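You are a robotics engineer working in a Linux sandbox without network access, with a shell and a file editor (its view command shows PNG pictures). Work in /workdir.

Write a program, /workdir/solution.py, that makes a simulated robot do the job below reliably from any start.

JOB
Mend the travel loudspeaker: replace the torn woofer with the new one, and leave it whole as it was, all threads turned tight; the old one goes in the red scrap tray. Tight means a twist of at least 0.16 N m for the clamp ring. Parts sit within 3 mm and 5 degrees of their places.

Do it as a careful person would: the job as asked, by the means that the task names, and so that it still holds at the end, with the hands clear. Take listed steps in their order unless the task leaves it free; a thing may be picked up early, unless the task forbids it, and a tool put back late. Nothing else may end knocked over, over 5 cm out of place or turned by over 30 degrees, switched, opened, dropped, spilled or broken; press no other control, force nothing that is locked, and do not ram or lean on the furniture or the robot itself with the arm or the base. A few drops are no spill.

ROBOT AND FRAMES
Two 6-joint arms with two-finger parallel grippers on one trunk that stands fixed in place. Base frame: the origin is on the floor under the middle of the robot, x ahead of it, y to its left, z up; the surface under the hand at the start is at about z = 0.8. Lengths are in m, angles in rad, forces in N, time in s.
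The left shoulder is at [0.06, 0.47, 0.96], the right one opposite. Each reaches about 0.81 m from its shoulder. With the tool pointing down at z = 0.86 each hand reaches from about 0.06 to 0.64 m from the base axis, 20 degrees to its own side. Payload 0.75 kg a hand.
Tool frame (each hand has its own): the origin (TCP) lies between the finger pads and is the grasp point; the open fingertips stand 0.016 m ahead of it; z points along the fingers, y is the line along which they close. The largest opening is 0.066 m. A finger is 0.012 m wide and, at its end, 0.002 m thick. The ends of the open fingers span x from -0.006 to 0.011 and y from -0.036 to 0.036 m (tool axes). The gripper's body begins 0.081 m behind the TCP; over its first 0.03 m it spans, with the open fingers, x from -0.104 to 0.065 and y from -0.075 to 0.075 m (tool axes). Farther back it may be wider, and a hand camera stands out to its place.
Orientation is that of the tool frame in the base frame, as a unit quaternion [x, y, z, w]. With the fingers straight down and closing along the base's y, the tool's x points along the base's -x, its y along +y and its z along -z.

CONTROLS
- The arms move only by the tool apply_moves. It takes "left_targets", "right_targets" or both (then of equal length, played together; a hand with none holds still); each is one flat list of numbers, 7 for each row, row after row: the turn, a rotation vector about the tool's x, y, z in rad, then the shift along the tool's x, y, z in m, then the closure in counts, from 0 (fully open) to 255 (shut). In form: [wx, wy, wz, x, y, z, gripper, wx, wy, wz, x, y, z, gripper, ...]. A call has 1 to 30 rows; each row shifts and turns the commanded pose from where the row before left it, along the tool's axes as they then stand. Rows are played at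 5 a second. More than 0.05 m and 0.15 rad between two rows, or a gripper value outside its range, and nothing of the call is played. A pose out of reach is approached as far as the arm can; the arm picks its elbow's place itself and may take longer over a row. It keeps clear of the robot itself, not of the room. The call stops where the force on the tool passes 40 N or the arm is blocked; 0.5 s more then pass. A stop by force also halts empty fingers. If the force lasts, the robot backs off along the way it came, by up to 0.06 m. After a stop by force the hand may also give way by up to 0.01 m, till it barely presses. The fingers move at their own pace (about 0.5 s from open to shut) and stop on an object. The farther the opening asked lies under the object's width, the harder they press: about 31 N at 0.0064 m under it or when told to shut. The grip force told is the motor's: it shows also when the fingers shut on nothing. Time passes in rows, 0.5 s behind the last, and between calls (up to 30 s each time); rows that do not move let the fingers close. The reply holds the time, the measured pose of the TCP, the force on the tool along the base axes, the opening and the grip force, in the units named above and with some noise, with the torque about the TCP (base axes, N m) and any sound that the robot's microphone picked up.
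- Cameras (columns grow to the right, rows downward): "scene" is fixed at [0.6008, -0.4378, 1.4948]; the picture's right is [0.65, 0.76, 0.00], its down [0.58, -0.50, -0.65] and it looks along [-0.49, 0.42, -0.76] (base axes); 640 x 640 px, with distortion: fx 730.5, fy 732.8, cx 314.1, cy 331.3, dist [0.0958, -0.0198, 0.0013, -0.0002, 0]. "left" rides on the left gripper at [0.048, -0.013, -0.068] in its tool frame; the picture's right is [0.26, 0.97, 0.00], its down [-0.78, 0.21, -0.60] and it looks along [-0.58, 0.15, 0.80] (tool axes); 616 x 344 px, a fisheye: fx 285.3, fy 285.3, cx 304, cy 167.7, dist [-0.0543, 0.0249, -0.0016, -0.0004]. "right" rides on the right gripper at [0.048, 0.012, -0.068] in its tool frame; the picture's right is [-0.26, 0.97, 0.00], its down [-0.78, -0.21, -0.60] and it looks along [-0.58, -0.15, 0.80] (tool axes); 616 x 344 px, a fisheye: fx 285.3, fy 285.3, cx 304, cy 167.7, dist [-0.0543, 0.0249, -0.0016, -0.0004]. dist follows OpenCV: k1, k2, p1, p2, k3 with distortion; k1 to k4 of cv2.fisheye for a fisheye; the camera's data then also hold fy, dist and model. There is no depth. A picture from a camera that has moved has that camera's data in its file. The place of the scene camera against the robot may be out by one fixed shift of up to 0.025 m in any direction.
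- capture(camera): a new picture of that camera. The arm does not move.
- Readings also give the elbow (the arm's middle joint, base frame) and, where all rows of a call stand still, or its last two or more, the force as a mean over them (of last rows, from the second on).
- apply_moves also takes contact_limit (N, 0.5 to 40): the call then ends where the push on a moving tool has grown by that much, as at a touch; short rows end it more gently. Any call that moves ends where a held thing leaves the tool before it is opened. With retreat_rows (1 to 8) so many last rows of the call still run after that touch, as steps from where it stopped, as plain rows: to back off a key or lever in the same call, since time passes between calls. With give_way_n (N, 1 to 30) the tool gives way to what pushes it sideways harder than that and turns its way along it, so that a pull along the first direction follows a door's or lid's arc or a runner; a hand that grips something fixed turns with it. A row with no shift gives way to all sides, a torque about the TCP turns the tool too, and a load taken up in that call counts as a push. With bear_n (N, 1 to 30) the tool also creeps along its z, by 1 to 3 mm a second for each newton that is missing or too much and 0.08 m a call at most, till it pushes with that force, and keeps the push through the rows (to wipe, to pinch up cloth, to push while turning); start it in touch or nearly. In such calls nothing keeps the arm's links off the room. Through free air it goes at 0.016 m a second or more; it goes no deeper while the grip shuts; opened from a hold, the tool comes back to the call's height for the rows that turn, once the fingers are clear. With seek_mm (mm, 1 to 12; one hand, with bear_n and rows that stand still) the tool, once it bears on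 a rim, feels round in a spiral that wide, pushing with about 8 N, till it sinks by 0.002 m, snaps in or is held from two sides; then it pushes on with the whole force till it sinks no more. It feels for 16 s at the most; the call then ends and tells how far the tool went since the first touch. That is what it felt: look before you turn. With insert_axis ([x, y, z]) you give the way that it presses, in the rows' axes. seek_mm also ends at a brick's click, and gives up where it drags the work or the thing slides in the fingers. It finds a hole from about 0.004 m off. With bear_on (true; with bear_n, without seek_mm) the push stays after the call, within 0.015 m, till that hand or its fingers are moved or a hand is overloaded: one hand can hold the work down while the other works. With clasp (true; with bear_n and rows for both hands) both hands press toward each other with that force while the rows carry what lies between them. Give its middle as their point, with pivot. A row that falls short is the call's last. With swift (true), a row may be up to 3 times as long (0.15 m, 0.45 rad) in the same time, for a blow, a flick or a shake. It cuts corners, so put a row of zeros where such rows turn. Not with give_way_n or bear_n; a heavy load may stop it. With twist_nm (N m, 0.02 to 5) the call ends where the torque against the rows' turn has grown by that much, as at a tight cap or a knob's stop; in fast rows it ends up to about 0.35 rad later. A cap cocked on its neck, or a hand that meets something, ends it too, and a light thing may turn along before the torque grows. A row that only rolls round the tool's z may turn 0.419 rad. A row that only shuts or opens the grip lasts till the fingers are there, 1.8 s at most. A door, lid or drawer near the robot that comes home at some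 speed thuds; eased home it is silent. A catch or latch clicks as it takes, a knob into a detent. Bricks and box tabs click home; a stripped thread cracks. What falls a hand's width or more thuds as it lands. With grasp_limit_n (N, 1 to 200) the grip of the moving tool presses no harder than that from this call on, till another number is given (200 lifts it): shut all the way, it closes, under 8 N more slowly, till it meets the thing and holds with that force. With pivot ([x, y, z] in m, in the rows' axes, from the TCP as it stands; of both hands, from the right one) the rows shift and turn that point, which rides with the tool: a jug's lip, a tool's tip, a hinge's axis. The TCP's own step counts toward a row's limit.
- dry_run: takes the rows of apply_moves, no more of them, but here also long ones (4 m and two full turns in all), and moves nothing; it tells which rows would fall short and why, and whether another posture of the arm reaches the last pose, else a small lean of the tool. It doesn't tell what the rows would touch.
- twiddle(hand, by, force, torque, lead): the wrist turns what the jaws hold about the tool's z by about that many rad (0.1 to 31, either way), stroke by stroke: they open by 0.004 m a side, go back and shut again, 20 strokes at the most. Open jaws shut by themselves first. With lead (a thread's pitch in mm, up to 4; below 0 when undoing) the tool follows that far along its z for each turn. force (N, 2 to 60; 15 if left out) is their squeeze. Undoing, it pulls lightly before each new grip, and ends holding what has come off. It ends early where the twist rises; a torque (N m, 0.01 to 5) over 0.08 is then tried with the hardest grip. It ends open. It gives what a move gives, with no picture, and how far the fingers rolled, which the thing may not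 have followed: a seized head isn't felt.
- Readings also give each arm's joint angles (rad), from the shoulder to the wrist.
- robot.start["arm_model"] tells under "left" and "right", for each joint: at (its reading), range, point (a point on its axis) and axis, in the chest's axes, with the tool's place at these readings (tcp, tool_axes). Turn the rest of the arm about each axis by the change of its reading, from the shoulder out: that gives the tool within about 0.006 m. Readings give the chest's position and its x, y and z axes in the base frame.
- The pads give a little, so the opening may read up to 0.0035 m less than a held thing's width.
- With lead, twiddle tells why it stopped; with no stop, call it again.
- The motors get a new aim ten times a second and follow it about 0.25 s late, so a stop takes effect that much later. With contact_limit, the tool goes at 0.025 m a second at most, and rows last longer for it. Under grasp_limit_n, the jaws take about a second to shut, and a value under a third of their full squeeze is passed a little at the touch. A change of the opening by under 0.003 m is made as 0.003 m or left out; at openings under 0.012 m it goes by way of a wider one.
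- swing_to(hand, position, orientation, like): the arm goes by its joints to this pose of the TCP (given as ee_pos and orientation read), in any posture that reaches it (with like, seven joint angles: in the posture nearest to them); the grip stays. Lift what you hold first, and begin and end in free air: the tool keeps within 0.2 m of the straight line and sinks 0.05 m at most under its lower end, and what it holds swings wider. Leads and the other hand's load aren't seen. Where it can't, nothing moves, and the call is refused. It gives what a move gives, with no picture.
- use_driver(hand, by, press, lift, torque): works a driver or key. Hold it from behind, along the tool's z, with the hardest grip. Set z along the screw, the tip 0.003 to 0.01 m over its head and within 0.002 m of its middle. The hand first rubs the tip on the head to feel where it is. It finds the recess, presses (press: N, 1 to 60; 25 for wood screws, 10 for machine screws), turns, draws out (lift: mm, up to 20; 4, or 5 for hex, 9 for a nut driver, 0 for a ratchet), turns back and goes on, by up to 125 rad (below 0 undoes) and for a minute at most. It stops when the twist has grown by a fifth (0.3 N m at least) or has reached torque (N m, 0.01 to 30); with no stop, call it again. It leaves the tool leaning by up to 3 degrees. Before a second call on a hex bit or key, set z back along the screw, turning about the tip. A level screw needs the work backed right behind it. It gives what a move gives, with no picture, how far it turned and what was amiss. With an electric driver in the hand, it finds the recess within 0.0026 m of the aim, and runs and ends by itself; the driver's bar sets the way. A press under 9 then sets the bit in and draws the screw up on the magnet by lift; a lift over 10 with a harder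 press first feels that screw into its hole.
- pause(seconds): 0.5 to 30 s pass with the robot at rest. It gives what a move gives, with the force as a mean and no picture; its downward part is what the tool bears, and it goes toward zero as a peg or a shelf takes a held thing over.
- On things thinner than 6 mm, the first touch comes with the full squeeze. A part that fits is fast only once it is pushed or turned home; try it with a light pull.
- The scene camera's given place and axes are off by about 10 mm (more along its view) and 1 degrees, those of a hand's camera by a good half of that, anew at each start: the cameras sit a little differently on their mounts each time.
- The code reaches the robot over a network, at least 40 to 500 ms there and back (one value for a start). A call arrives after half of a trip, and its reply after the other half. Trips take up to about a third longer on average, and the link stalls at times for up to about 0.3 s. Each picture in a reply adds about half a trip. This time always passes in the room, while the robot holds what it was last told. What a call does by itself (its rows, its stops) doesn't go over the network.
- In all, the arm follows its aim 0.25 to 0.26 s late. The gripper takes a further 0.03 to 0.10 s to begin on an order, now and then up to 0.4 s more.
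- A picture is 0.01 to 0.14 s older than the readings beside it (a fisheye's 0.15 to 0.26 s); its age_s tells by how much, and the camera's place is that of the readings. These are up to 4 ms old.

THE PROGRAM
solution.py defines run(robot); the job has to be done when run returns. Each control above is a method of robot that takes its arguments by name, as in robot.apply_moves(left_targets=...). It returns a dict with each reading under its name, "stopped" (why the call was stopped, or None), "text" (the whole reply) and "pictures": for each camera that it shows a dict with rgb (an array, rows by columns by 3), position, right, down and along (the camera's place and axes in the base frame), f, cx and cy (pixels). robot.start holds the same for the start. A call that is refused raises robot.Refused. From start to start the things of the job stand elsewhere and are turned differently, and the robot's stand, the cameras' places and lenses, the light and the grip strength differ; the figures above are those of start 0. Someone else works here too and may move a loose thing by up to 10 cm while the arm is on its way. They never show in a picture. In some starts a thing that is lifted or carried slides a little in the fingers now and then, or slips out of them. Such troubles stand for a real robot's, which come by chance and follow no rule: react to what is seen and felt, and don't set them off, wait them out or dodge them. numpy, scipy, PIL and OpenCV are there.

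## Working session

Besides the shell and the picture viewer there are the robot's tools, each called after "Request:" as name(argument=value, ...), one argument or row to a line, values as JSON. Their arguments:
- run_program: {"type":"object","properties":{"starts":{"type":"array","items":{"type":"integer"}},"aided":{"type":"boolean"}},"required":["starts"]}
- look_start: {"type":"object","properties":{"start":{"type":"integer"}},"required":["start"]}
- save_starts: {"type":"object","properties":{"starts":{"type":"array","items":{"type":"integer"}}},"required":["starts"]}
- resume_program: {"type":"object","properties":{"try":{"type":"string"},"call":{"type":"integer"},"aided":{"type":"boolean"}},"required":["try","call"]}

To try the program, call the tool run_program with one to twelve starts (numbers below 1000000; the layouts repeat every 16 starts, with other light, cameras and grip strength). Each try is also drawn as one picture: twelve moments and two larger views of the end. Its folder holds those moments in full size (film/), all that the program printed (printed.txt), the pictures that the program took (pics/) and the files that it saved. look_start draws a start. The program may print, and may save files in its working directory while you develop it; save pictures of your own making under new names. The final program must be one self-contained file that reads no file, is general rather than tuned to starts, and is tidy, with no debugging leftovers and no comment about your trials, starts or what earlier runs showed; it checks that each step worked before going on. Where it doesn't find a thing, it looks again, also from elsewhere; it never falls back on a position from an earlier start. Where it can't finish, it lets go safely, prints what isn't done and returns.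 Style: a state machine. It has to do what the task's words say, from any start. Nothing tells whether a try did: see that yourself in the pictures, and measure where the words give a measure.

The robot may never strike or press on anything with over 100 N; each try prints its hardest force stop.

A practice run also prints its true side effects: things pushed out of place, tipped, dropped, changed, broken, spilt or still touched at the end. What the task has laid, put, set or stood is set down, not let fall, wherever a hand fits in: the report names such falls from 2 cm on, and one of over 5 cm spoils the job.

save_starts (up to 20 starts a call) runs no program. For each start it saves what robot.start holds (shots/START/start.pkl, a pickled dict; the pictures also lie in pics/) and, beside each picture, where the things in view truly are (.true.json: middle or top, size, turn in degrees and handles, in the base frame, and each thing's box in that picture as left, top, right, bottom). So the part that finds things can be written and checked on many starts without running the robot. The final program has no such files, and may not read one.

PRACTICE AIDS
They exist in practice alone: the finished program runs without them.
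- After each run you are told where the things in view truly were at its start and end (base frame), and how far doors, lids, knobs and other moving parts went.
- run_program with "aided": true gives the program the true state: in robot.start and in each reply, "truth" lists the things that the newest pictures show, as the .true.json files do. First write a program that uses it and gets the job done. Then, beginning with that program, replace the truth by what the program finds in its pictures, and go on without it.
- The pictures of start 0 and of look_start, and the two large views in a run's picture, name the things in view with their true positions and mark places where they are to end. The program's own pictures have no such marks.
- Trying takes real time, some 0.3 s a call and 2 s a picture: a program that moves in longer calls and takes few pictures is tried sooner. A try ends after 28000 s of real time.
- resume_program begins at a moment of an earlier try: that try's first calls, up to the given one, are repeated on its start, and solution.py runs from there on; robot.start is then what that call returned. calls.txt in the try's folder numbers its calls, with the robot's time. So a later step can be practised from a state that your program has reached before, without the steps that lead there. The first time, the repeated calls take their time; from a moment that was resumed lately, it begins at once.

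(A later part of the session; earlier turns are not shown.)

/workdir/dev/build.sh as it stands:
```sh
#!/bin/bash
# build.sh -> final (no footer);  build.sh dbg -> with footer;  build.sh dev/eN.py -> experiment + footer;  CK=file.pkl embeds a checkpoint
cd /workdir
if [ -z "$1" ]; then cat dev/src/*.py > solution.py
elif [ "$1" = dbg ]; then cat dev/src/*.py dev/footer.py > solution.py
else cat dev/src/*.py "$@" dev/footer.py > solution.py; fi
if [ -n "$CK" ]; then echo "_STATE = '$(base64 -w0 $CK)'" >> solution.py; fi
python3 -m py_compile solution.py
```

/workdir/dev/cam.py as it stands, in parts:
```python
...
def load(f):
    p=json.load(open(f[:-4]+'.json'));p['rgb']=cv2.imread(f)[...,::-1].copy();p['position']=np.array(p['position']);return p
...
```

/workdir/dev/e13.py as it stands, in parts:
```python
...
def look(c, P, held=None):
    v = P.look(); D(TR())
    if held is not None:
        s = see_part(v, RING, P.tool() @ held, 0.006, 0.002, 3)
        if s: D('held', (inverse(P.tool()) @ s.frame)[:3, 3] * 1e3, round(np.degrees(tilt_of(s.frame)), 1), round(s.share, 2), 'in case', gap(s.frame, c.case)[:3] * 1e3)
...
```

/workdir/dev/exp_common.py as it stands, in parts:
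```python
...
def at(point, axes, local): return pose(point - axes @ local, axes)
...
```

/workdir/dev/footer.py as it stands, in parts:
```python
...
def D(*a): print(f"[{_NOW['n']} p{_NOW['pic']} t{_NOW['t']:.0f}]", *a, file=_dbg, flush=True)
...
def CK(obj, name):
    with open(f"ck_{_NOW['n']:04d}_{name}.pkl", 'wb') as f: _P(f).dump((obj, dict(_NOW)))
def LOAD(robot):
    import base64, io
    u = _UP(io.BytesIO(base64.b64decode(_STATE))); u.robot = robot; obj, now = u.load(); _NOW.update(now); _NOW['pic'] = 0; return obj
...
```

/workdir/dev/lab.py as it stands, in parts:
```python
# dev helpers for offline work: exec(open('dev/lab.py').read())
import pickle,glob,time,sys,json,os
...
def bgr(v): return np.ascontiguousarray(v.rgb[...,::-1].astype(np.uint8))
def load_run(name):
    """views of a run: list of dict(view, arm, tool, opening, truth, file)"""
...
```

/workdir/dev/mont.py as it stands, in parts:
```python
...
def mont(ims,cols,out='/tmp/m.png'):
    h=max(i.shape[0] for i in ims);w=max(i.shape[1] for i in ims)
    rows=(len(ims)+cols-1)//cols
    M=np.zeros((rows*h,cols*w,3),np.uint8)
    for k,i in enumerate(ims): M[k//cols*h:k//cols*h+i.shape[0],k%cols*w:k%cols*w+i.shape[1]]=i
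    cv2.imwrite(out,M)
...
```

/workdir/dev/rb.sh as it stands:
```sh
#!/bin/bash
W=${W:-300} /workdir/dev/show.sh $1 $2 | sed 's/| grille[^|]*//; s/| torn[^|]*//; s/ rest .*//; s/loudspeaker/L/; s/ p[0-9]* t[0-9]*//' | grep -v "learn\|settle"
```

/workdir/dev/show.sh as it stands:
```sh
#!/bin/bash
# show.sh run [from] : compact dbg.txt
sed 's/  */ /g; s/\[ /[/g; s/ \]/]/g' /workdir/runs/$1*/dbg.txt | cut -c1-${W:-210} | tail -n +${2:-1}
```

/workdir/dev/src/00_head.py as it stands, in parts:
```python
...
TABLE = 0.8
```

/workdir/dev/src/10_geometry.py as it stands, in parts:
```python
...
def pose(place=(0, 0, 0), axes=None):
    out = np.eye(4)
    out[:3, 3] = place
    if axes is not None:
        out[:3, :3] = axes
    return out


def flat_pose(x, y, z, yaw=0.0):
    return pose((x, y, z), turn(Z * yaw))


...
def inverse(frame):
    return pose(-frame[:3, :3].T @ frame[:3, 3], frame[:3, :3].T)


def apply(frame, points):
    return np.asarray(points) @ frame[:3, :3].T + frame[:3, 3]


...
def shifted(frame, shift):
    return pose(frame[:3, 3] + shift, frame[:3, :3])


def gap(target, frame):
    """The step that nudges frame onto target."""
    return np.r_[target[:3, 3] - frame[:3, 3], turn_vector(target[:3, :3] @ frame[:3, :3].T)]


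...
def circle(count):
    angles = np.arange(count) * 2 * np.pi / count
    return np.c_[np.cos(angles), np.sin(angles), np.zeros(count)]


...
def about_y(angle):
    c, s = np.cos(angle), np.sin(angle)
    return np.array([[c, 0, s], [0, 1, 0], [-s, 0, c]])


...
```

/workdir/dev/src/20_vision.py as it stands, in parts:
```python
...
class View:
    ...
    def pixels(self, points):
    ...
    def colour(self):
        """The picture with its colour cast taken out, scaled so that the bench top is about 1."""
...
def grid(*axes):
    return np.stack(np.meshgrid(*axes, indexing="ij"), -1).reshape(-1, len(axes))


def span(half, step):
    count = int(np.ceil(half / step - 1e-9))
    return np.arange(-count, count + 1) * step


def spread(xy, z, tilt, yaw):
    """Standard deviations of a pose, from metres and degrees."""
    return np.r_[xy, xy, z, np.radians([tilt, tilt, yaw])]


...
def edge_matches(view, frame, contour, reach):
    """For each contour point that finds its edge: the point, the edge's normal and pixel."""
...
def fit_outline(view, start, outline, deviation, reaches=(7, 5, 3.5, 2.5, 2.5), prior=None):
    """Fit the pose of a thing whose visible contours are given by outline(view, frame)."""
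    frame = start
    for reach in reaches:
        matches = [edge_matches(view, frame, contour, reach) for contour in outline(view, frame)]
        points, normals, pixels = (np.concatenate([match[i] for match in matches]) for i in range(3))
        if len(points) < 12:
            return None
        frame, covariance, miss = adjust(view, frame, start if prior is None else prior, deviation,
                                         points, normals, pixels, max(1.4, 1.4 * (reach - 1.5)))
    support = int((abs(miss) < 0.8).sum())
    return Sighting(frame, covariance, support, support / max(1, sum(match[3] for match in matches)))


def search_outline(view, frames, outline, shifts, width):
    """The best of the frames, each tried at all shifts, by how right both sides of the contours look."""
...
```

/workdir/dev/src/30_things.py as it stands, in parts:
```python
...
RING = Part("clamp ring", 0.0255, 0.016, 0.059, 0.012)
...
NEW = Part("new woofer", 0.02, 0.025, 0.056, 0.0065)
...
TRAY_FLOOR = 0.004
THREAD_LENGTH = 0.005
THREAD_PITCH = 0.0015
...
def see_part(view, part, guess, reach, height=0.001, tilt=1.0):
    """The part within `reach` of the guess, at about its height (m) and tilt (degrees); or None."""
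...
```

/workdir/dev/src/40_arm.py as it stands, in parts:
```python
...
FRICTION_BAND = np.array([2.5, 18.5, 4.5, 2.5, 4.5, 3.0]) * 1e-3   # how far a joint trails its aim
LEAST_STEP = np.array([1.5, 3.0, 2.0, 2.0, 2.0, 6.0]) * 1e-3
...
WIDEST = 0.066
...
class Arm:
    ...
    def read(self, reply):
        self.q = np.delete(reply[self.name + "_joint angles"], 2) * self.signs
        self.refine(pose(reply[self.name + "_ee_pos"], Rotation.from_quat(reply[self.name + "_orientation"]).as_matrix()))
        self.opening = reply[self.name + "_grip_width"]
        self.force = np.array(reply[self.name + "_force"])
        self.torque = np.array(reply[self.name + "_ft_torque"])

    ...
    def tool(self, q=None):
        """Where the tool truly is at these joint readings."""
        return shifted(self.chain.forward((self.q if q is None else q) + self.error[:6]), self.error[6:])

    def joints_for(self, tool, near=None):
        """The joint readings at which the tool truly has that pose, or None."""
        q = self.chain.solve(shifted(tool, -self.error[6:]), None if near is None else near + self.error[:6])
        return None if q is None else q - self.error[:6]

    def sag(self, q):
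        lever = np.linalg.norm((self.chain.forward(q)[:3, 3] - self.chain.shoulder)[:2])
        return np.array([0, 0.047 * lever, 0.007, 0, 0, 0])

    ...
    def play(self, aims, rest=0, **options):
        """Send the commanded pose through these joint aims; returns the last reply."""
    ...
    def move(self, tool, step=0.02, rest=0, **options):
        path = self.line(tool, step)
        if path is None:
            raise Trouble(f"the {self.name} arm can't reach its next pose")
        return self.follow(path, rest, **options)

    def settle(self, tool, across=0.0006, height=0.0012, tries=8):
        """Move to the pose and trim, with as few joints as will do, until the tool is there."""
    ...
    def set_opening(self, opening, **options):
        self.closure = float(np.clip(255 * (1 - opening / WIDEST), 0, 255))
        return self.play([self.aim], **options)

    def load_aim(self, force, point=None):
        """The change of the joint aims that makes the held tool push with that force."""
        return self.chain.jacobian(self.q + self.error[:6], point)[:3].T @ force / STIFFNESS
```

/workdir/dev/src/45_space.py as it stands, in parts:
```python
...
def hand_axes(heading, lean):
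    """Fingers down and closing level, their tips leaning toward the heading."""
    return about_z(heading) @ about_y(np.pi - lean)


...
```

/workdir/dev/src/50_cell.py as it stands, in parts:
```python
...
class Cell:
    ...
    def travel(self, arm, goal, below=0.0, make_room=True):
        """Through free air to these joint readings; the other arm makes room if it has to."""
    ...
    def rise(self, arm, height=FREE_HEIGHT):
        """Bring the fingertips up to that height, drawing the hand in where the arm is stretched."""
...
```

```bash
cd /workdir; cat > dev/e24.py <<'E'
def line(P):
    T = _NOW['truth']; L = T['travel loudspeaker']; r = T['clamp ring']; w = T['new woofer']
    return f"ring {r['centre'][0]*1e3:.0f} {r['centre'][1]*1e3:.0f} {r['centre'][2]*1e3:.0f} t{r['tilt']} case {L['centre'][0]*1e3:.0f} {L['centre'][1]*1e3:.0f} {L['yaw']:.0f} w {w['centre'][0]*1e3:.0f} {w['centre'][1]*1e3:.0f} {w['centre'][2]*1e3:.0f} t{w['tilt']} {w['yaw']-L['yaw']:.0f}"
def run(robot):
    c = LOAD(robot); P = c.left; held, axes, S = c.held[:3, 3], c.axes, c.S
    axis = apply(S, Z * 0.056) + np.array([0.0007, 0.0003, 0])
    P.move(at(axis + Z * 0.045, axes, held)); spot = np.array([0.42, 0.06, TABLE + 0.016])
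    P.move(at(spot + Z * 0.08, axes, held)); P.move(at(spot + Z * 0.01, axes, held), rest=1); P.move(at(spot - Z * 0.003, axes, held), step=0.004, rest=1)
    P.play([P.q - P.sag(P.q)], rest=1); P.set_opening(WIDEST); c.rise(P); P.look(); D(line(P))
    axes = hand_axes(-1.0, 0); pad = np.array([0.003, 0, 0.016])
    c.travel(P, P.joints_for(at(axis + Z * 0.02, axes, pad)))
    s = see_part(P.look(), NEW, pose(axis), 0.01, 0.002, 2); axis[:2] = s.frame[:2, 3]
    P.settle(at(axis - Z * 0.0055, axes, pad)); P.look(); D('open', line(P))
    P.set_opening(0.0); P.look(); D('shut', line(P)); CK(c, 'woofer_gripped')
    T0 = P.tool()
    for dx, dy, a in [(0, 0, 0), (1.5, 0, 0), (-1.5, 0, 0), (0, 1.5, 0), (0, -1.5, 0), (0, 0, 0.7), (0, 0, -0.7), (0, 0, 0), (3, 0, 0), (5, 0, 0), (-3, 0, 0), (-5, 0, 0), (0, 4, 0), (0, 4, 0.7), (0, -4, 0.7), (0, -4, -0.7), (0, 0, 0)]:
        T = pose(axis + np.array([dx, dy, 0]) * 1e-3) @ flat_pose(0, 0, 0, a) @ pose(-axis) @ T0
        q = P.joints_for(T, P.q); lead = np.sign(q - P.q) * FRICTION_BAND * (abs(q - P.q) > LEAST_STEP) * [1, 0, 1, 1, 1, 1]
        P.play([q + lead - P.sag(q) + P.load_aim(-Z * 8)], rest=2); P.look(); D(dx, dy, a, P.force, line(P))
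    P.play([P.q - P.sag(P.q)], rest=1); P.set_opening(WIDEST); P.look(); D('open', line(P))
E
CK=runs/014_start12/ck_0301_ring_over.pkl dev/build.sh dev/exp_common.py dev/ring_common.py dev/e24.py
```

```text
(no output)
```

Request:
resume_program(
  try="runs/014_start12",
  call=301,
  aided=true,
)

```text
start 12: the program ran to its end; ended at 463 s after 53 calls; force stops 0; side effects: none; picture: runs/027_start12/film.png
truly, at the start (base frame, m): travel loudspeaker middle [0.349, -0.016, 0.824], turned -83.0 degrees; new woofer middle [0.248, 0.019, 0.812], turned 157.0 degrees; clamp ring middle [0.345, 0.015, 0.851], turned -83.0 degrees; round grille middle [0.345, 0.015, 0.852], turned -83.0 degrees; torn woofer middle [0.345, 0.015, 0.843], turned -83.0 degrees; red scrap tray top [0.34, 0.14, 0.804], turned -87.0 degrees; scrap tray middle [0.34, 0.14, 0.812], turned -87.0 degrees; index card middle [0.59, 0.165, 0.801], turned 0.0 degrees; rubber stamp middle [0.695, 0.135, 0.833], turned -90.0 degrees; fault note middle [0.66, 0.02, 0.802], turned -82.0 degrees; bottom cover middle [0.651, -0.1, 0.802], turned -88.0 degrees; ink pad middle [0.75, 0.195, 0.805], turned -90.0 degrees
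truly, at the end (base frame, m): travel loudspeaker middle [0.352, -0.012, 0.824], turned -75.0 degrees; new woofer middle [0.344, 0.018, 0.843], turned 152.0 degrees; clamp ring middle [0.427, 0.061, 0.82], turned 102.0 degrees; round grille middle [0.46, 0.039, 0.81], turned -83.0 degrees; torn woofer middle [0.34, 0.144, 0.816], turned -77.0 degrees; red scrap tray top [0.34, 0.14, 0.804], turned -87.0 degrees; scrap tray middle [0.34, 0.14, 0.812], turned -87.0 degrees; index card middle [0.59, 0.165, 0.801], turned 0.0 degrees; fault note middle [0.66, 0.02, 0.802], turned -82.0 degrees; bottom cover middle [0.651, -0.1, 0.802], turned -88.0 degrees; screw tray middle [0.6, -0.405, 0.804], turned -90.0 degrees; battery link middle [0.624, -0.439, 0.804], turned -82.0 degrees; board screw middle [0.614, -0.378, 0.805], turned -50.0 degrees; board screw middle [0.614, -0.359, 0.805], turned -90.0 degrees; rubber stamp middle [0.695, 0.135, 0.833], turned -90.0 degrees; board screw middle [0.63, -0.382, 0.805], turned 30.0 degrees
```

```bash
cd /workdir; dev/rb.sh 027 | cut -c1-200
```

```text
[309] ring 427 61 820 t31 case 352 -11 -76 w 344 18 843 t0 232
[315] open ring 427 61 820 t31 case 352 -11 -76 w 344 18 843 t0 232
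[317] shut ring 427 61 820 t31 case 351 -12 -76 w 343 18 844 t1 231
[319] 0 0 0 [-0.3 0. 10.] ring 427 61 820 t31 case 351 -12 -76 w 343 18 844 t1 231
[321] 1.5 0 0 [-3.6 7.4 7.5] ring 427 61 820 t31 case 351 -12 -76 w 343 18 844 t1 230
[323] -1.5 0 0 [3.8 -1.9 14.8] ring 427 61 820 t31 case 351 -12 -76 w 343 18 843 t0 230
[325] 0 1.5 0 [6. -6.9 13.1] ring 427 61 820 t31 case 351 -12 -76 w 343 18 843 t0 230
[327] 0 -1.5 0 [-1.6 4.7 4.4] ring 427 61 820 t31 case 351 -12 -76 w 343 18 844 t0 230
[329] 0 0 0.7 [1.3 -2.4 9.9] ring 427 61 820 t31 case 351 -12 -76 w 343 18 843 t0 -91
[331] 0 0 -0.7 [4. -4.4 12.5] ring 427 61 820 t31 case 351 -11 -76 w 343 18 844 t0 190
[333] 0 0 0 [-2.8 3.1 1.7] ring 427 61 820 t31 case 351 -11 -75 w 342 20 844 t0 228
[335] 3 0 0 [-4.4 5.8 3.8] ring 427 61 820 t31 case 351 -11 -75 w 342 20 844 t0 228
[337] 5 0 0 [-3.9 3.2 5.7] ring 427 61 820 t31 case 351 -11 -75 w 343 19 844 t0 228
[339] -3 0 0 [5.6 -3.6 12.3] ring 427 61 820 t31 case 351 -11 -75 w 343 19 844 t0 228
[341] -5 0 0 [5.2 -3. 10.7] ring 427 61 820 t31 case 350 -11 -75 w 342 20 844 t0 229
[343] 0 4 0 [3.9 -7.4 10.] ring 427 61 820 t31 case 350 -10 -75 w 342 20 844 t0 228
[345] 0 4 0.7 [-1.5 0.2 5.2] ring 427 61 820 t31 case 350 -9 -74 w 341 22 844 t0 -94
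[347] 0 -4 0.7 [-4.6 10. 5.7] ring 427 61 820 t31 case 350 -9 -74 w 342 20 844 t1 -93
[349] 0 -4 -0.7 [0.7 3.7 11.6] ring 427 61 820 t31 case 352 -12 -75 w 345 17 844 t0 188
[351] 0 0 0 [2.7 -3.8 11.6] ring 427 61 820 t31 case 352 -12 -75 w 344 18 844 t0 227
[354] open ring 427 61 820 t31 case 352 -12 -75 w 344 18 843 t0 227
```

```bash
cd /workdir
cat > dev/e25.py <<'E'
def line(P):
    T = _NOW['truth']; r = T['clamp ring']; w = T['new woofer']
    return f"ring {r['centre'][0]*1e3:.0f} {r['centre'][1]*1e3:.0f} {r['centre'][2]*1e3:.0f} t{r['tilt']} y{r['yaw']:.0f} w-r {(w['centre'][0]-r['centre'][0])*1e3:.0f} {(w['centre'][1]-r['centre'][1])*1e3:.0f} z{w['centre'][2]*1e3:.0f} t{w['tilt']} y{w['yaw']:.0f}"
def run(robot):
    c = LOAD(robot); P = c.left; axes = hand_axes(-1.0, 0); pad = np.array([0.001, 0, 0.016]); guess = np.array([0.463, 0.125, 0.816])
    c.rise(P); c.travel(P, P.joints_for(at(guess + Z * 0.03, axes, pad)))
    s = see_part(P.look(), RING, pose(guess), 0.03, 0.002, 2); P.move(at(s.frame[:3, 3] + Z * 0.008, axes, pad), rest=1)
    s = see_part(P.look(), RING, s.frame, 0.01, 0.002, 2); P.settle(at(s.frame[:3, 3] - Z * 0.012, axes, pad), 0.001); P.set_opening(0.0)
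    held = inverse(P.tool()) @ s.frame; P.move(shifted(P.tool(), Z * 0.08), rest=1)
    held = (inverse(P.tool()) @ see_part(P.look(), RING, P.tool() @ held, 0.006, 0.002, 3).frame)[:3, 3]
    w = np.array([0.248, 0.016, 0.825]); c.travel(P, P.joints_for(at(w + Z * 0.075, axes, held)), 0.005); P.settle(at(w + Z * 0.024, axes, held), 0.001, 0.002)
    for i in range(2):
        P.look(); T = _NOW['truth']; D(line(P)); w[:2] = apply(P.tool(), held)[:2] + np.subtract(T['new woofer']['centre'], T['clamp ring']['centre'])[:2]
        w[2] = apply(P.tool(), held)[2] + 0.825 - (T['clamp ring']['centre'][2] + 0.008)
        P.settle(at(w + Z * 0.019, axes, held), 0.0005, 0.001)
    c.w, c.held, c.axes = w, held, axes; CK(c, 'over_bench')
    P.move(at(w + Z * 0.0076, axes, held), step=0.002, rest=1); P.look(); D('down', line(P))
    for j, sign, n in ((4, 1, 8), (4, -1, 12), (0, 1, 8), (0, -1, 12), (5, 1, 3)):
        for i in range(n):
            P.play([P.aim + np.eye(6)[j] * sign * (0.005 if j == 4 else 0.002 if j == 0 else 0.3)], rest=1); P.look(); D(j, sign, line(P))
E
CK=runs/013_start12/ck_0249_empty.pkl dev/build.sh dev/exp_common.py dev/ring_common.py dev/e25.py
```

```text
(no output)
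```

Request:
resume_program(
  try="runs/013_start12",
  call=249,
  aided=true,
)

```text
start 12: the program crashed; ended at 364 s after 11 calls; force stops 0; side effects: ts ring is still touched; picture: runs/028_start12/film.png
truly, at the start (base frame, m): travel loudspeaker middle [0.349, -0.016, 0.824], turned -83.0 degrees; new woofer middle [0.248, 0.019, 0.812], turned 157.0 degrees; clamp ring middle [0.345, 0.015, 0.851], turned -83.0 degrees; round grille middle [0.345, 0.015, 0.852], turned -83.0 degrees; torn woofer middle [0.345, 0.015, 0.843], turned -83.0 degrees; red scrap tray top [0.34, 0.14, 0.804], turned -87.0 degrees; scrap tray middle [0.34, 0.14, 0.812], turned -87.0 degrees; index card middle [0.59, 0.165, 0.801], turned 0.0 degrees; rubber stamp middle [0.695, 0.135, 0.833], turned -90.0 degrees; fault note middle [0.66, 0.02, 0.802], turned -82.0 degrees; bottom cover middle [0.651, -0.1, 0.802], turned -88.0 degrees; ink pad middle [0.75, 0.195, 0.805], turned -90.0 degrees
truly, at the end (base frame, m): travel loudspeaker middle [0.351, -0.011, 0.824], turned -76.0 degrees; new woofer middle [0.248, 0.019, 0.812], turned 157.0 degrees; clamp ring middle [0.462, 0.129, 0.885], turned 100.0 degrees; round grille middle [0.452, 0.042, 0.81], turned -83.0 degrees; torn woofer middle [0.34, 0.144, 0.816], turned -77.0 degrees; red scrap tray top [0.34, 0.14, 0.804], turned -87.0 degrees; scrap tray middle [0.34, 0.14, 0.812], turned -87.0 degrees; index card middle [0.59, 0.165, 0.801], turned 0.0 degrees; rubber stamp middle [0.695, 0.135, 0.833], turned -90.0 degrees; fault note middle [0.66, 0.02, 0.802], turned -82.0 degrees; ink pad middle [0.75, 0.195, 0.805], turned -90.0 degrees; bottom cover middle [0.651, -0.1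, 0.802], turned -88.0 degrees; screw tray middle [0.6, -0.405, 0.804], turned -90.0 degrees; battery link middle [0.624, -0.439, 0.804], turned -82.0 degrees; board screw middle [0.614, -0.378, 0.805], turned -50.0 degrees; board screw middle [0.614, -0.359, 0.805], turned -90.0 degrees
Traceback (most recent call last):
  File "solution.py", line 1168, in run
    try: _run(_Proxy(robot))
         ~~~~^^^^^^^^^^^^^^^
  File "solution.py", line 1103, in run
    held = (inverse(P.tool()) @ see_part(P.look(), RING, P.tool() @ held, 0.006, 0.002, 3).frame)[:3, 3]
                                ^^^^^^^^^^^^^^^^^^^^^^^^^^^^^^^^^^^^^^^^^^^^^^^^^^^^^^^^^^^^^^^^
AttributeError: 'NoneType' object has no attribute 'frame'
```

```bash
cd /workdir; dev/rb.sh 028 | cut -c1-200
```

```text
[260] Traceback (most recent call last):
 File "solution.py", line 1168, in run
 try: _run(_Proxy(robot))
 ~~~~^^^^^^^^^^^^^^^
 File "solution.py", line 1103, in run
 held = (inverse(P.tool()) @ see_part(P.look(), RING, P.tool() @ held, 0.006, 0.002, 3).frame)[:3, 3]
 ^^^^^^^^^^^^^^^^^^^^^^^^^^^^^^^^^^^^^^^^^^^^^^^^^^^^^^^^^^^^^^^^
AttributeError: 'NoneType' object has no attribute 'frame'
```

```bash
cd /workdir; ls runs/028_start12/pics | tail -5; cat dev/mont.py; python3 dev/mont.py 2 1 $(ls runs/028_start12/pics/*.png | tail -3)
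```

```text
294_left.png
296_left.json
296_left.png
302_left.json
302_left.png
import sys,cv2,numpy as np,glob,os
def mont(ims,cols,out='/tmp/m.png'):
    h=max(i.shape[0] for i in ims);w=max(i.shape[1] for i in ims)
    rows=(len(ims)+cols-1)//cols
    M=np.zeros((rows*h,cols*w,3),np.uint8)
    for k,i in enumerate(ims): M[k//cols*h:k//cols*h+i.shape[0],k%cols*w:k%cols*w+i.shape[1]]=i
    cv2.imwrite(out,M)
if __name__=='__main__':
    cols=int(sys.argv[1]);sc=float(sys.argv[2]);ims=[]
    for f in sys.argv[3:]:
        im=cv2.imread(f);im=cv2.resize(im,None,fx=sc,fy=sc,interpolation=cv2.INTER_AREA if sc<1 else cv2.INTER_CUBIC)
        cv2.putText(im,os.path.basename(f)[:-4],(4,14),0,0.5,(0,255,255),1);ims.append(im)
    mont(ims,cols)
```

View /tmp/m.png

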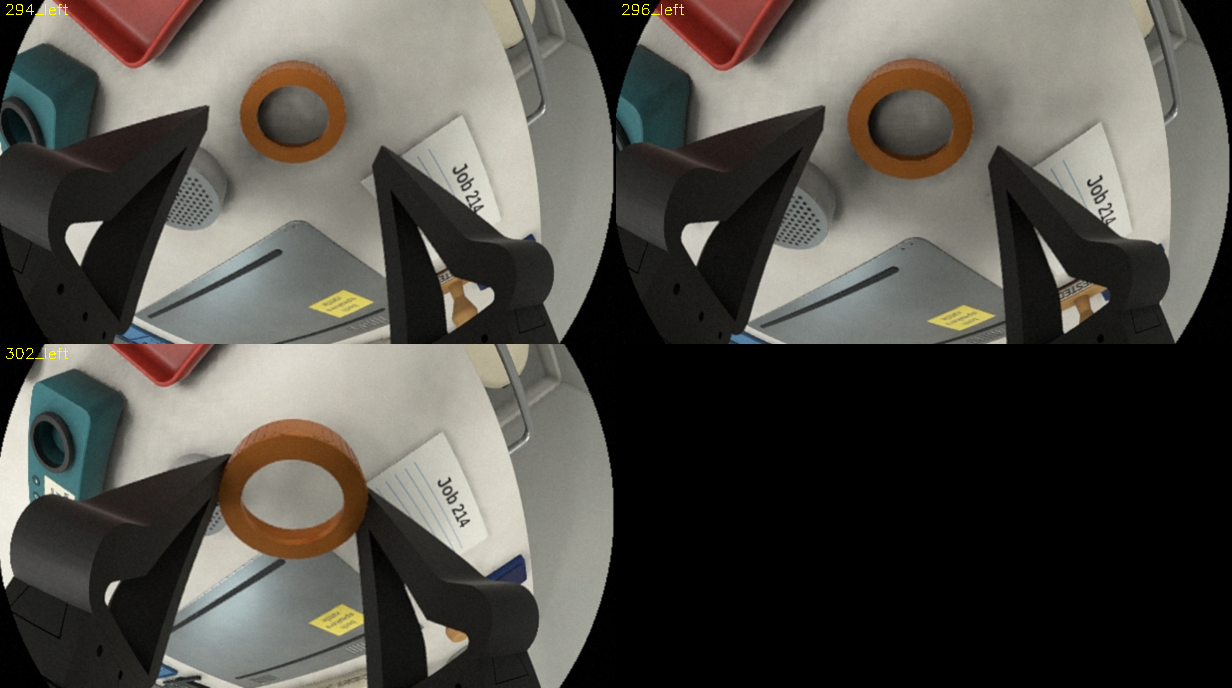

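```bash
cd /workdir; cat > /tmp/a.py <<'E'
exec(open('dev/lab.py').read())
V=load_run('028');r=V[-1];v=r['view']
g=r['tool']@pose([0.001,0,0.004],about_y(np.pi))
for guess in (g,):
    outline=ring_outline;start=guess
    for wide, step, width in ((0.006, 2.4 * .0015, 1.4 * .0015), (0.006, 0.8 * .0015, .0015)):
        shifts = grid(span(wide, step), span(wide, step), [0.0])
        start = search_outline(v, [start], outline, shifts, width); print(gap(start,guess)*U)
    seen = fit_outline(v, start, outline, spread(0.01, .002, 3, 10), prior=pose([*start[:2, 3], guess[2, 3]], start[:3, :3]))
    print(seen and (gap(seen.frame,guess)*U,seen.support,seen.share))
print(v.colour[90,293],v.colour[200,293],v.colour[150,232], v.rgb[150,232])
im=bgr(v);o=(np.dstack([v.orange]*3)*255).astype(np.uint8)
for c in outline(v,start):
    for p in v.pixels(apply(start,c.points)): cv2.circle(im,tuple(np.round(p).astype(int)),1,(0,255,0),-1)
mont([im,o],2)
E
python3 /tmp/a.py
```

```text
[0. 0. 0. 0. 0. 0.]
[0. 0. 0. 0. 0. 0.]
(array([ 0.55, -0.55, -0.77, -0.74, -0.88, -1.53]), 52, np.float64(0.52))
[0.81 0.49 0.26] [0.64 0.38 0.17] [0.38 0.22 0.08] [77. 44. 16.]
```

```bash
cd /workdir; cat >> /tmp/a.py <<'E'
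K=5;c0=np.array([200,60]);im=cv2.resize(bgr(v)[60:230,200:390],None,fx=K,fy=K,interpolation=cv2.INTER_CUBIC)
for c in outline(v,seen.frame):
    for p in v.pixels(apply(seen.frame,c.points)): cv2.circle(im,tuple(np.round((p-c0+.5)*K-.5).astype(int)),2,(0,255,0),-1)
    for p in edge_matches(v,seen.frame,c,2.5)[2]: cv2.circle(im,tuple(np.round((p-c0+.5)*K-.5).astype(int)),2,(255,0,0),-1)
mont([im],1)
E
python3 /tmp/a.py
```

```text
[0. 0. 0. 0. 0. 0.]
[0. 0. 0. 0. 0. 0.]
(array([ 0.55, -0.55, -0.77, -0.74, -0.88, -1.53]), 52, np.float64(0.52))
[0.81 0.49 0.26] [0.64 0.38 0.17] [0.38 0.22 0.08] [77. 44. 16.]
```

View /tmp/m.png

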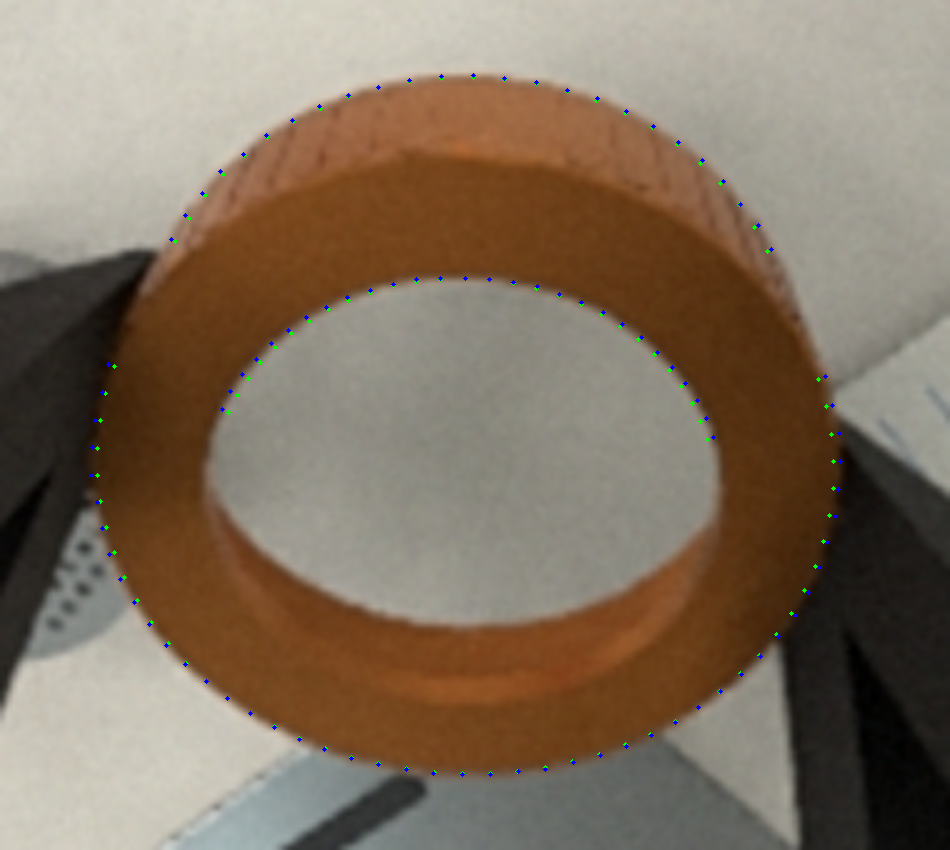

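```bash
cd /workdir; sed -i 's/support = int((abs(miss) < 0.8).sum())/support = int((abs(miss) < 1.1).sum())/' dev/src/20_vision.py; sed -i 's/THREAD_LENGTH = 0.005/THREAD_LENGTH = 0.0045/' dev/src/30_things.py; CK=runs/013_start12/ck_0249_empty.pkl dev/build.sh dev/exp_common.py dev/ring_common.py dev/e25.py
```

```text
(no output)
```

Request:
resume_program(
  try="runs/013_start12",
  call=249,
  aided=true,
)

```text
start 12: the program ran to its end; ended at 432 s after 110 calls; force stops 0; side effects: ts ring is still touched; picture: runs/029_start12/film.png
truly, at the start (base frame, m): travel loudspeaker middle [0.349, -0.016, 0.824], turned -83.0 degrees; new woofer middle [0.248, 0.019, 0.812], turned 157.0 degrees; clamp ring middle [0.345, 0.015, 0.851], turned -83.0 degrees; round grille middle [0.345, 0.015, 0.852], turned -83.0 degrees; torn woofer middle [0.345, 0.015, 0.843], turned -83.0 degrees; red scrap tray top [0.34, 0.14, 0.804], turned -87.0 degrees; scrap tray middle [0.34, 0.14, 0.812], turned -87.0 degrees; index card middle [0.59, 0.165, 0.801], turned 0.0 degrees; rubber stamp middle [0.695, 0.135, 0.833], turned -90.0 degrees; fault note middle [0.66, 0.02, 0.802], turned -82.0 degrees; bottom cover middle [0.651, -0.1, 0.802], turned -88.0 degrees; ink pad middle [0.75, 0.195, 0.805], turned -90.0 degrees
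truly, at the end (base frame, m): travel loudspeaker middle [0.351, -0.011, 0.824], turned -76.0 degrees; new woofer middle [0.247, 0.013, 0.813], turned 139.0 degrees; clamp ring middle [0.246, 0.015, 0.82], turned 48.0 degrees; round grille middle [0.452, 0.042, 0.81], turned -83.0 degrees; torn woofer middle [0.34, 0.144, 0.816], turned -77.0 degrees; red scrap tray top [0.34, 0.14, 0.804], turned -87.0 degrees; scrap tray middle [0.34, 0.14, 0.812], turned -87.0 degrees; screw tray middle [0.6, -0.405, 0.804], turned -90.0 degrees; battery link middle [0.624, -0.439, 0.804], turned -82.0 degrees; board screw middle [0.614, -0.378, 0.805], turned -50.0 degrees; board screw middle [0.614, -0.359, 0.805], turned -90.0 degrees; board screw middle [0.63, -0.382, 0.805], turned 30.0 degrees; index card middle [0.59, 0.165, 0.801], turned 0.0 degrees; board screw middle [0.63, -0.363, 0.805], turned -10.0 degrees; bottom cover middle [0.651, -0.1, 0.802], turned -88.0 degrees; right-channel speaker middle [0.702, -0.392, 0.805], turned -90.0 degrees
```

```bash
cd /workdir; dev/rb.sh 029 | cut -c1-200
```

```text
[265] ring 250 21 842 t0 y100 w-r -2 -2 z812 t0 y157
[268] ring 247 19 837 t1 y100 w-r 1 0 z812 t0 y157
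[273] down ring 248 19 826 t0 y100 w-r 0 0 z812 t0 y157
[275] 4 1 ring 248 19 824 t1 y100 w-r 0 0 z812 t0 y157
[277] 4 1 ring 247 21 824 t1 y100 w-r 1 -2 z812 t0 y157
[279] 4 1 ring 247 21 823 t1 y100 w-r 1 -2 z812 t0 y157
[281] 4 1 ring 246 22 823 t1 y100 w-r 1 -2 z812 t0 y157
[283] 4 1 ring 246 23 823 t1 y100 w-r 1 -3 z812 t0 y157
[285] 4 1 ring 245 24 823 t1 y100 w-r 1 -2 z812 t0 y158
[287] 4 1 ring 245 24 823 t1 y100 w-r 1 -2 z812 t0 y158
[289] 4 1 ring 244 26 822 t2 y100 w-r 1 -3 z812 t0 y158
[291] 4 -1 ring 244 26 822 t2 y100 w-r 1 -2 z812 t0 y158
[293] 4 -1 ring 244 26 822 t2 y100 w-r 1 -2 z812 t0 y158
[295] 4 -1 ring 245 24 822 t1 y100 w-r 0 0 z812 t0 y158
[297] 4 -1 ring 245 24 822 t1 y100 w-r 0 0 z812 t0 y158
[299] 4 -1 ring 245 23 822 t1 y100 w-r 0 1 z812 t0 y158
[301] 4 -1 ring 245 23 822 t1 y100 w-r 0 1 z812 t0 y158
[303] 4 -1 ring 246 22 822 t1 y100 w-r -1 2 z812 t0 y158
[305] 4 -1 ring 246 21 822 t1 y100 w-r -1 3 z813 t0 y158
[307] 4 -1 ring 247 20 822 t1 y100 w-r -1 2 z812 t0 y158
[309] 4 -1 ring 247 17 822 t1 y100 w-r -1 3 z812 t0 y158
[311] 4 -1 ring 248 17 821 t1 y100 w-r -1 2 z812 t0 y158
[313] 4 -1 ring 248 17 821 t1 y100 w-r -1 2 z812 t0 y158
[315] 0 1 ring 248 17 821 t1 y100 w-r -1 2 z812 t0 y158
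[317] 0 1 ring 249 16 821 t1 y100 w-r -1 2 z812 t0 y158
[319] 0 1 ring 249 16 821 t1 y100 w-r -1 2 z812 t0 y158
[321] 0 1 ring 251 17 821 t1 y100 w-r -2 1 z812 t0 y157
[323] 0 1 ring 252 18 820 t1 y100 w-r -3 0 z812 t0 y156
[325] 0 1 ring 253 18 820 t1 y100 w-r -2 0 z812 t0 y156
[327] 0 1 ring 253 19 820 t1 y100 w-r -2 -1 z813 t1 y156
[329] 0 1 ring 253 18 820 t1 y101 w-r -2 0 z813 t1 y156
[331] 0 -1 ring 253 18 820 t1 y101 w-r -2 0 z813 t1 y156
[333] 0 -1 ring 254 18 820 t1 y101 w-r -3 0 z813 t1 y156
[335] 0 -1 ring 254 18 820 t1 y101 w-r -3 0 z813 t1 y157
[337] 0 -1 ring 254 18 820 t1 y101 w-r -3 0 z813 t0 y157
[339] 0 -1 ring 253 18 820 t1 y101 w-r -2 0 z812 t0 y157
[341] 0 -1 ring 252 17 820 t1 y100 w-r -1 1 z813 t0 y157
[343] 0 -1 ring 252 17 820 t1 y100 w-r -1 1 z813 t0 y157
[345] 0 -1 ring 252 17 820 t1 y100 w-r -1 1 z813 t0 y157
[347] 0 -1 ring 251 17 820 t1 y100 w-r 0 1 z813 t0 y157
[349] 0 -1 ring 250 16 820 t1 y100 w-r -1 1 z813 t0 y158
[351] 0 -1 ring 247 15 820 t1 y100 w-r 2 2 z813 t0 y158
[353] 0 -1 ring 247 15 820 t1 y100 w-r 2 1 z813 t0 y158
[355] 5 1 ring 246 15 820 t1 y83 w-r 2 -1 z813 t0 y151
[357] 5 1 ring 246 15 820 t0 y66 w-r 2 -2 z813 t0 y142
[359] 5 1 ring 246 15 820 t0 y48 w-r 1 -2 z813 t0 y139
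```

```bash
cd /workdir
cat > /tmp/a.py <<'E'
import pickle,numpy as np,sys
np.set_printoptions(precision=1,suppress=True,linewidth=200)
L,V=pickle.load(open(f'runs/{sys.argv[1]}_start12/log.pkl','rb'))
for i,(m,k,r) in enumerate(L):
    n=302+i
    if any(int(a.split('-')[0])<=n<=int(a.split('-')[1]) for a in sys.argv[2:]) and m!='capture':
        print(n,len(k.get('left_targets',[]))//7,np.array(r['left_ee_pos'])*1e3,r['left_force'],r['left_ft_torque'],r['left_grip_width'],[l for l in r['text'].split('\n') if 'heard' in l or 'stopped' in l])
E
python3 /tmp/a.py 026 302-328 354-366
```

```text
302 2 [344.8  26.2 873.8] [-2.7, 4.5, -1.5] [-0.05, -0.06, -0.03] 0.0495 []
303 2 [345.7  25.6 873.5] [2.8, -3.1, 0.4] [0.07, 0.07, 0.0] 0.0495 []
304 2 [345.6  25.7 873.5] [0.3, -1.8, -0.3] [-0.11, 0.0, 0.01] 0.0495 []
305 2 [345.6  27.1 872. ] [2.9, -4.1, -0.4] [0.05, 0.06, 0.02] 0.0495 []
306 2 [345.1  26.8 872.1] [0.3, 0.4, -1.7] [0.0, 0.05, 0.01] 0.0495 []
307 2 [345.7  26.6 872.7] [-1.6, 2.6, -1.9] [0.01, -0.04, 0.0] 0.0495 []
308 2 [346.2  25.9 872.4] [0.4, -0.1, -1.7] [0.01, -0.03, -0.01] 0.0495 []
309 2 [345.9  26.3 872.4] [-2.7, 3.0, -0.3] [-0.03, -0.04, 0.02] 0.0495 []
311 2 [346.5  26.8 871. ] [-3.2, 4.8, 0.4] [-0.06, -0.08, 0.01] 0.0495 []
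312 2 [347.3  25.6 872.2] [1.0, -1.8, 0.0] [0.09, 0.07, -0.02] 0.0495 []
313 2 [346.9  26.2 870.8] [2.6, -3.2, -0.1] [0.11, 0.04, -0.03] 0.0495 []
315 2 [346.6  26.3 871.6] [-3.3, 5.1, -0.6] [-0.07, -0.05, 0.02] 0.0495 []
316 2 [348.   25.1 872.4] [0.1, -0.5, -1.5] [0.07, 0.09, 0.01] 0.0495 []
317 2 [348.6  25.9 872.5] [1.4, -2.1, 0.2] [0.02, 0.09, 0.01] 0.0495 []
318 2 [347.9  25.6 872.1] [2.2, -3.4, 0.6] [0.01, 0.01, 0.04] 0.0495 []
320 2 [348.   26.9 870.7] [-3.0, 5.8, -0.9] [-0.13, -0.11, -0.01] 0.0495 []
321 2 [348.5  27.  867.4] [3.6, -4.7, -0.8] [0.1, 0.03, 0.03] 0.0495 []
322 2 [346.5  27.6 867.8] [-1.3, 1.6, -2.1] [-0.09, -0.07, 0.06] 0.0491 []
323 2 [347.5  27.4 870. ] [-1.8, 2.6, -2.3] [-0.13, -0.09, 0.02] 0.0491 []
325 2 [347.2  26.7 870.1] [0.1, 0.2, 0.1] [0.11, 0.04, 0.01] 0.0491 []
326 2 [347.9  26.8 870.1] [-0.6, 0.3, -1.0] [0.03, 0.06, 0.04] 0.0491 []
327 2 [348.3  26.8 870.3] [-0.2, 2.3, -1.1] [0.02, -0.01, 0.0] 0.0491 []
328 2 [349.6  25.4 872.3] [0.1, -0.5, -0.1] [0.02, 0.07, 0.01] 0.0491 []
354 2 [343.6  24.7 870.5] [0.8, -0.6, -1.5] [-0.06, -0.03, 0.0] 0.0491 []
355 2 [344.3  25.2 870.4] [2.2, -1.9, 0.0] [-0.09, -0.02, 0.01] 0.0491 []
356 2 [343.2  26.2 870.6] [1.6, -1.2, -0.3] [-0.07, -0.1, -0.07] 0.0491 []
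358 2 [343.2  26.  868.2] [4.5, -5.4, -0.6] [0.12, 0.01, 0.0] 0.0491 []
359 2 [343.1  26.2 868.4] [3.8, -4.2, -1.3] [-0.1, -0.08, 0.0] 0.0491 []
360 2 [340.4  27.  872.5] [-2.5, 3.8, -2.0] [-0.09, -0.04, -0.01] 0.0491 []
361 2 [341.5  26.1 872.9] [-0.9, 1.0, -0.1] [0.04, 0.07, -0.02] 0.049 []
363 2 [346.4  25.8 870.7] [-2.4, 2.8, -0.8] [0.12, 0.07, -0.04] 0.049 []
364 2 [345.4  26.8 870.7] [2.1, -2.0, -0.3] [0.06, 0.08, 0.01] 0.049 []
365 2 [345.9  26.9 870.7] [1.0, -0.4, -0.9] [0.08, 0.12, -0.01] 0.049 []
366 2 [346.2  26.9 871. ] [-1.0, 2.7, -1.7] [0.04, 0.04, -0.02] 0.049 []
```

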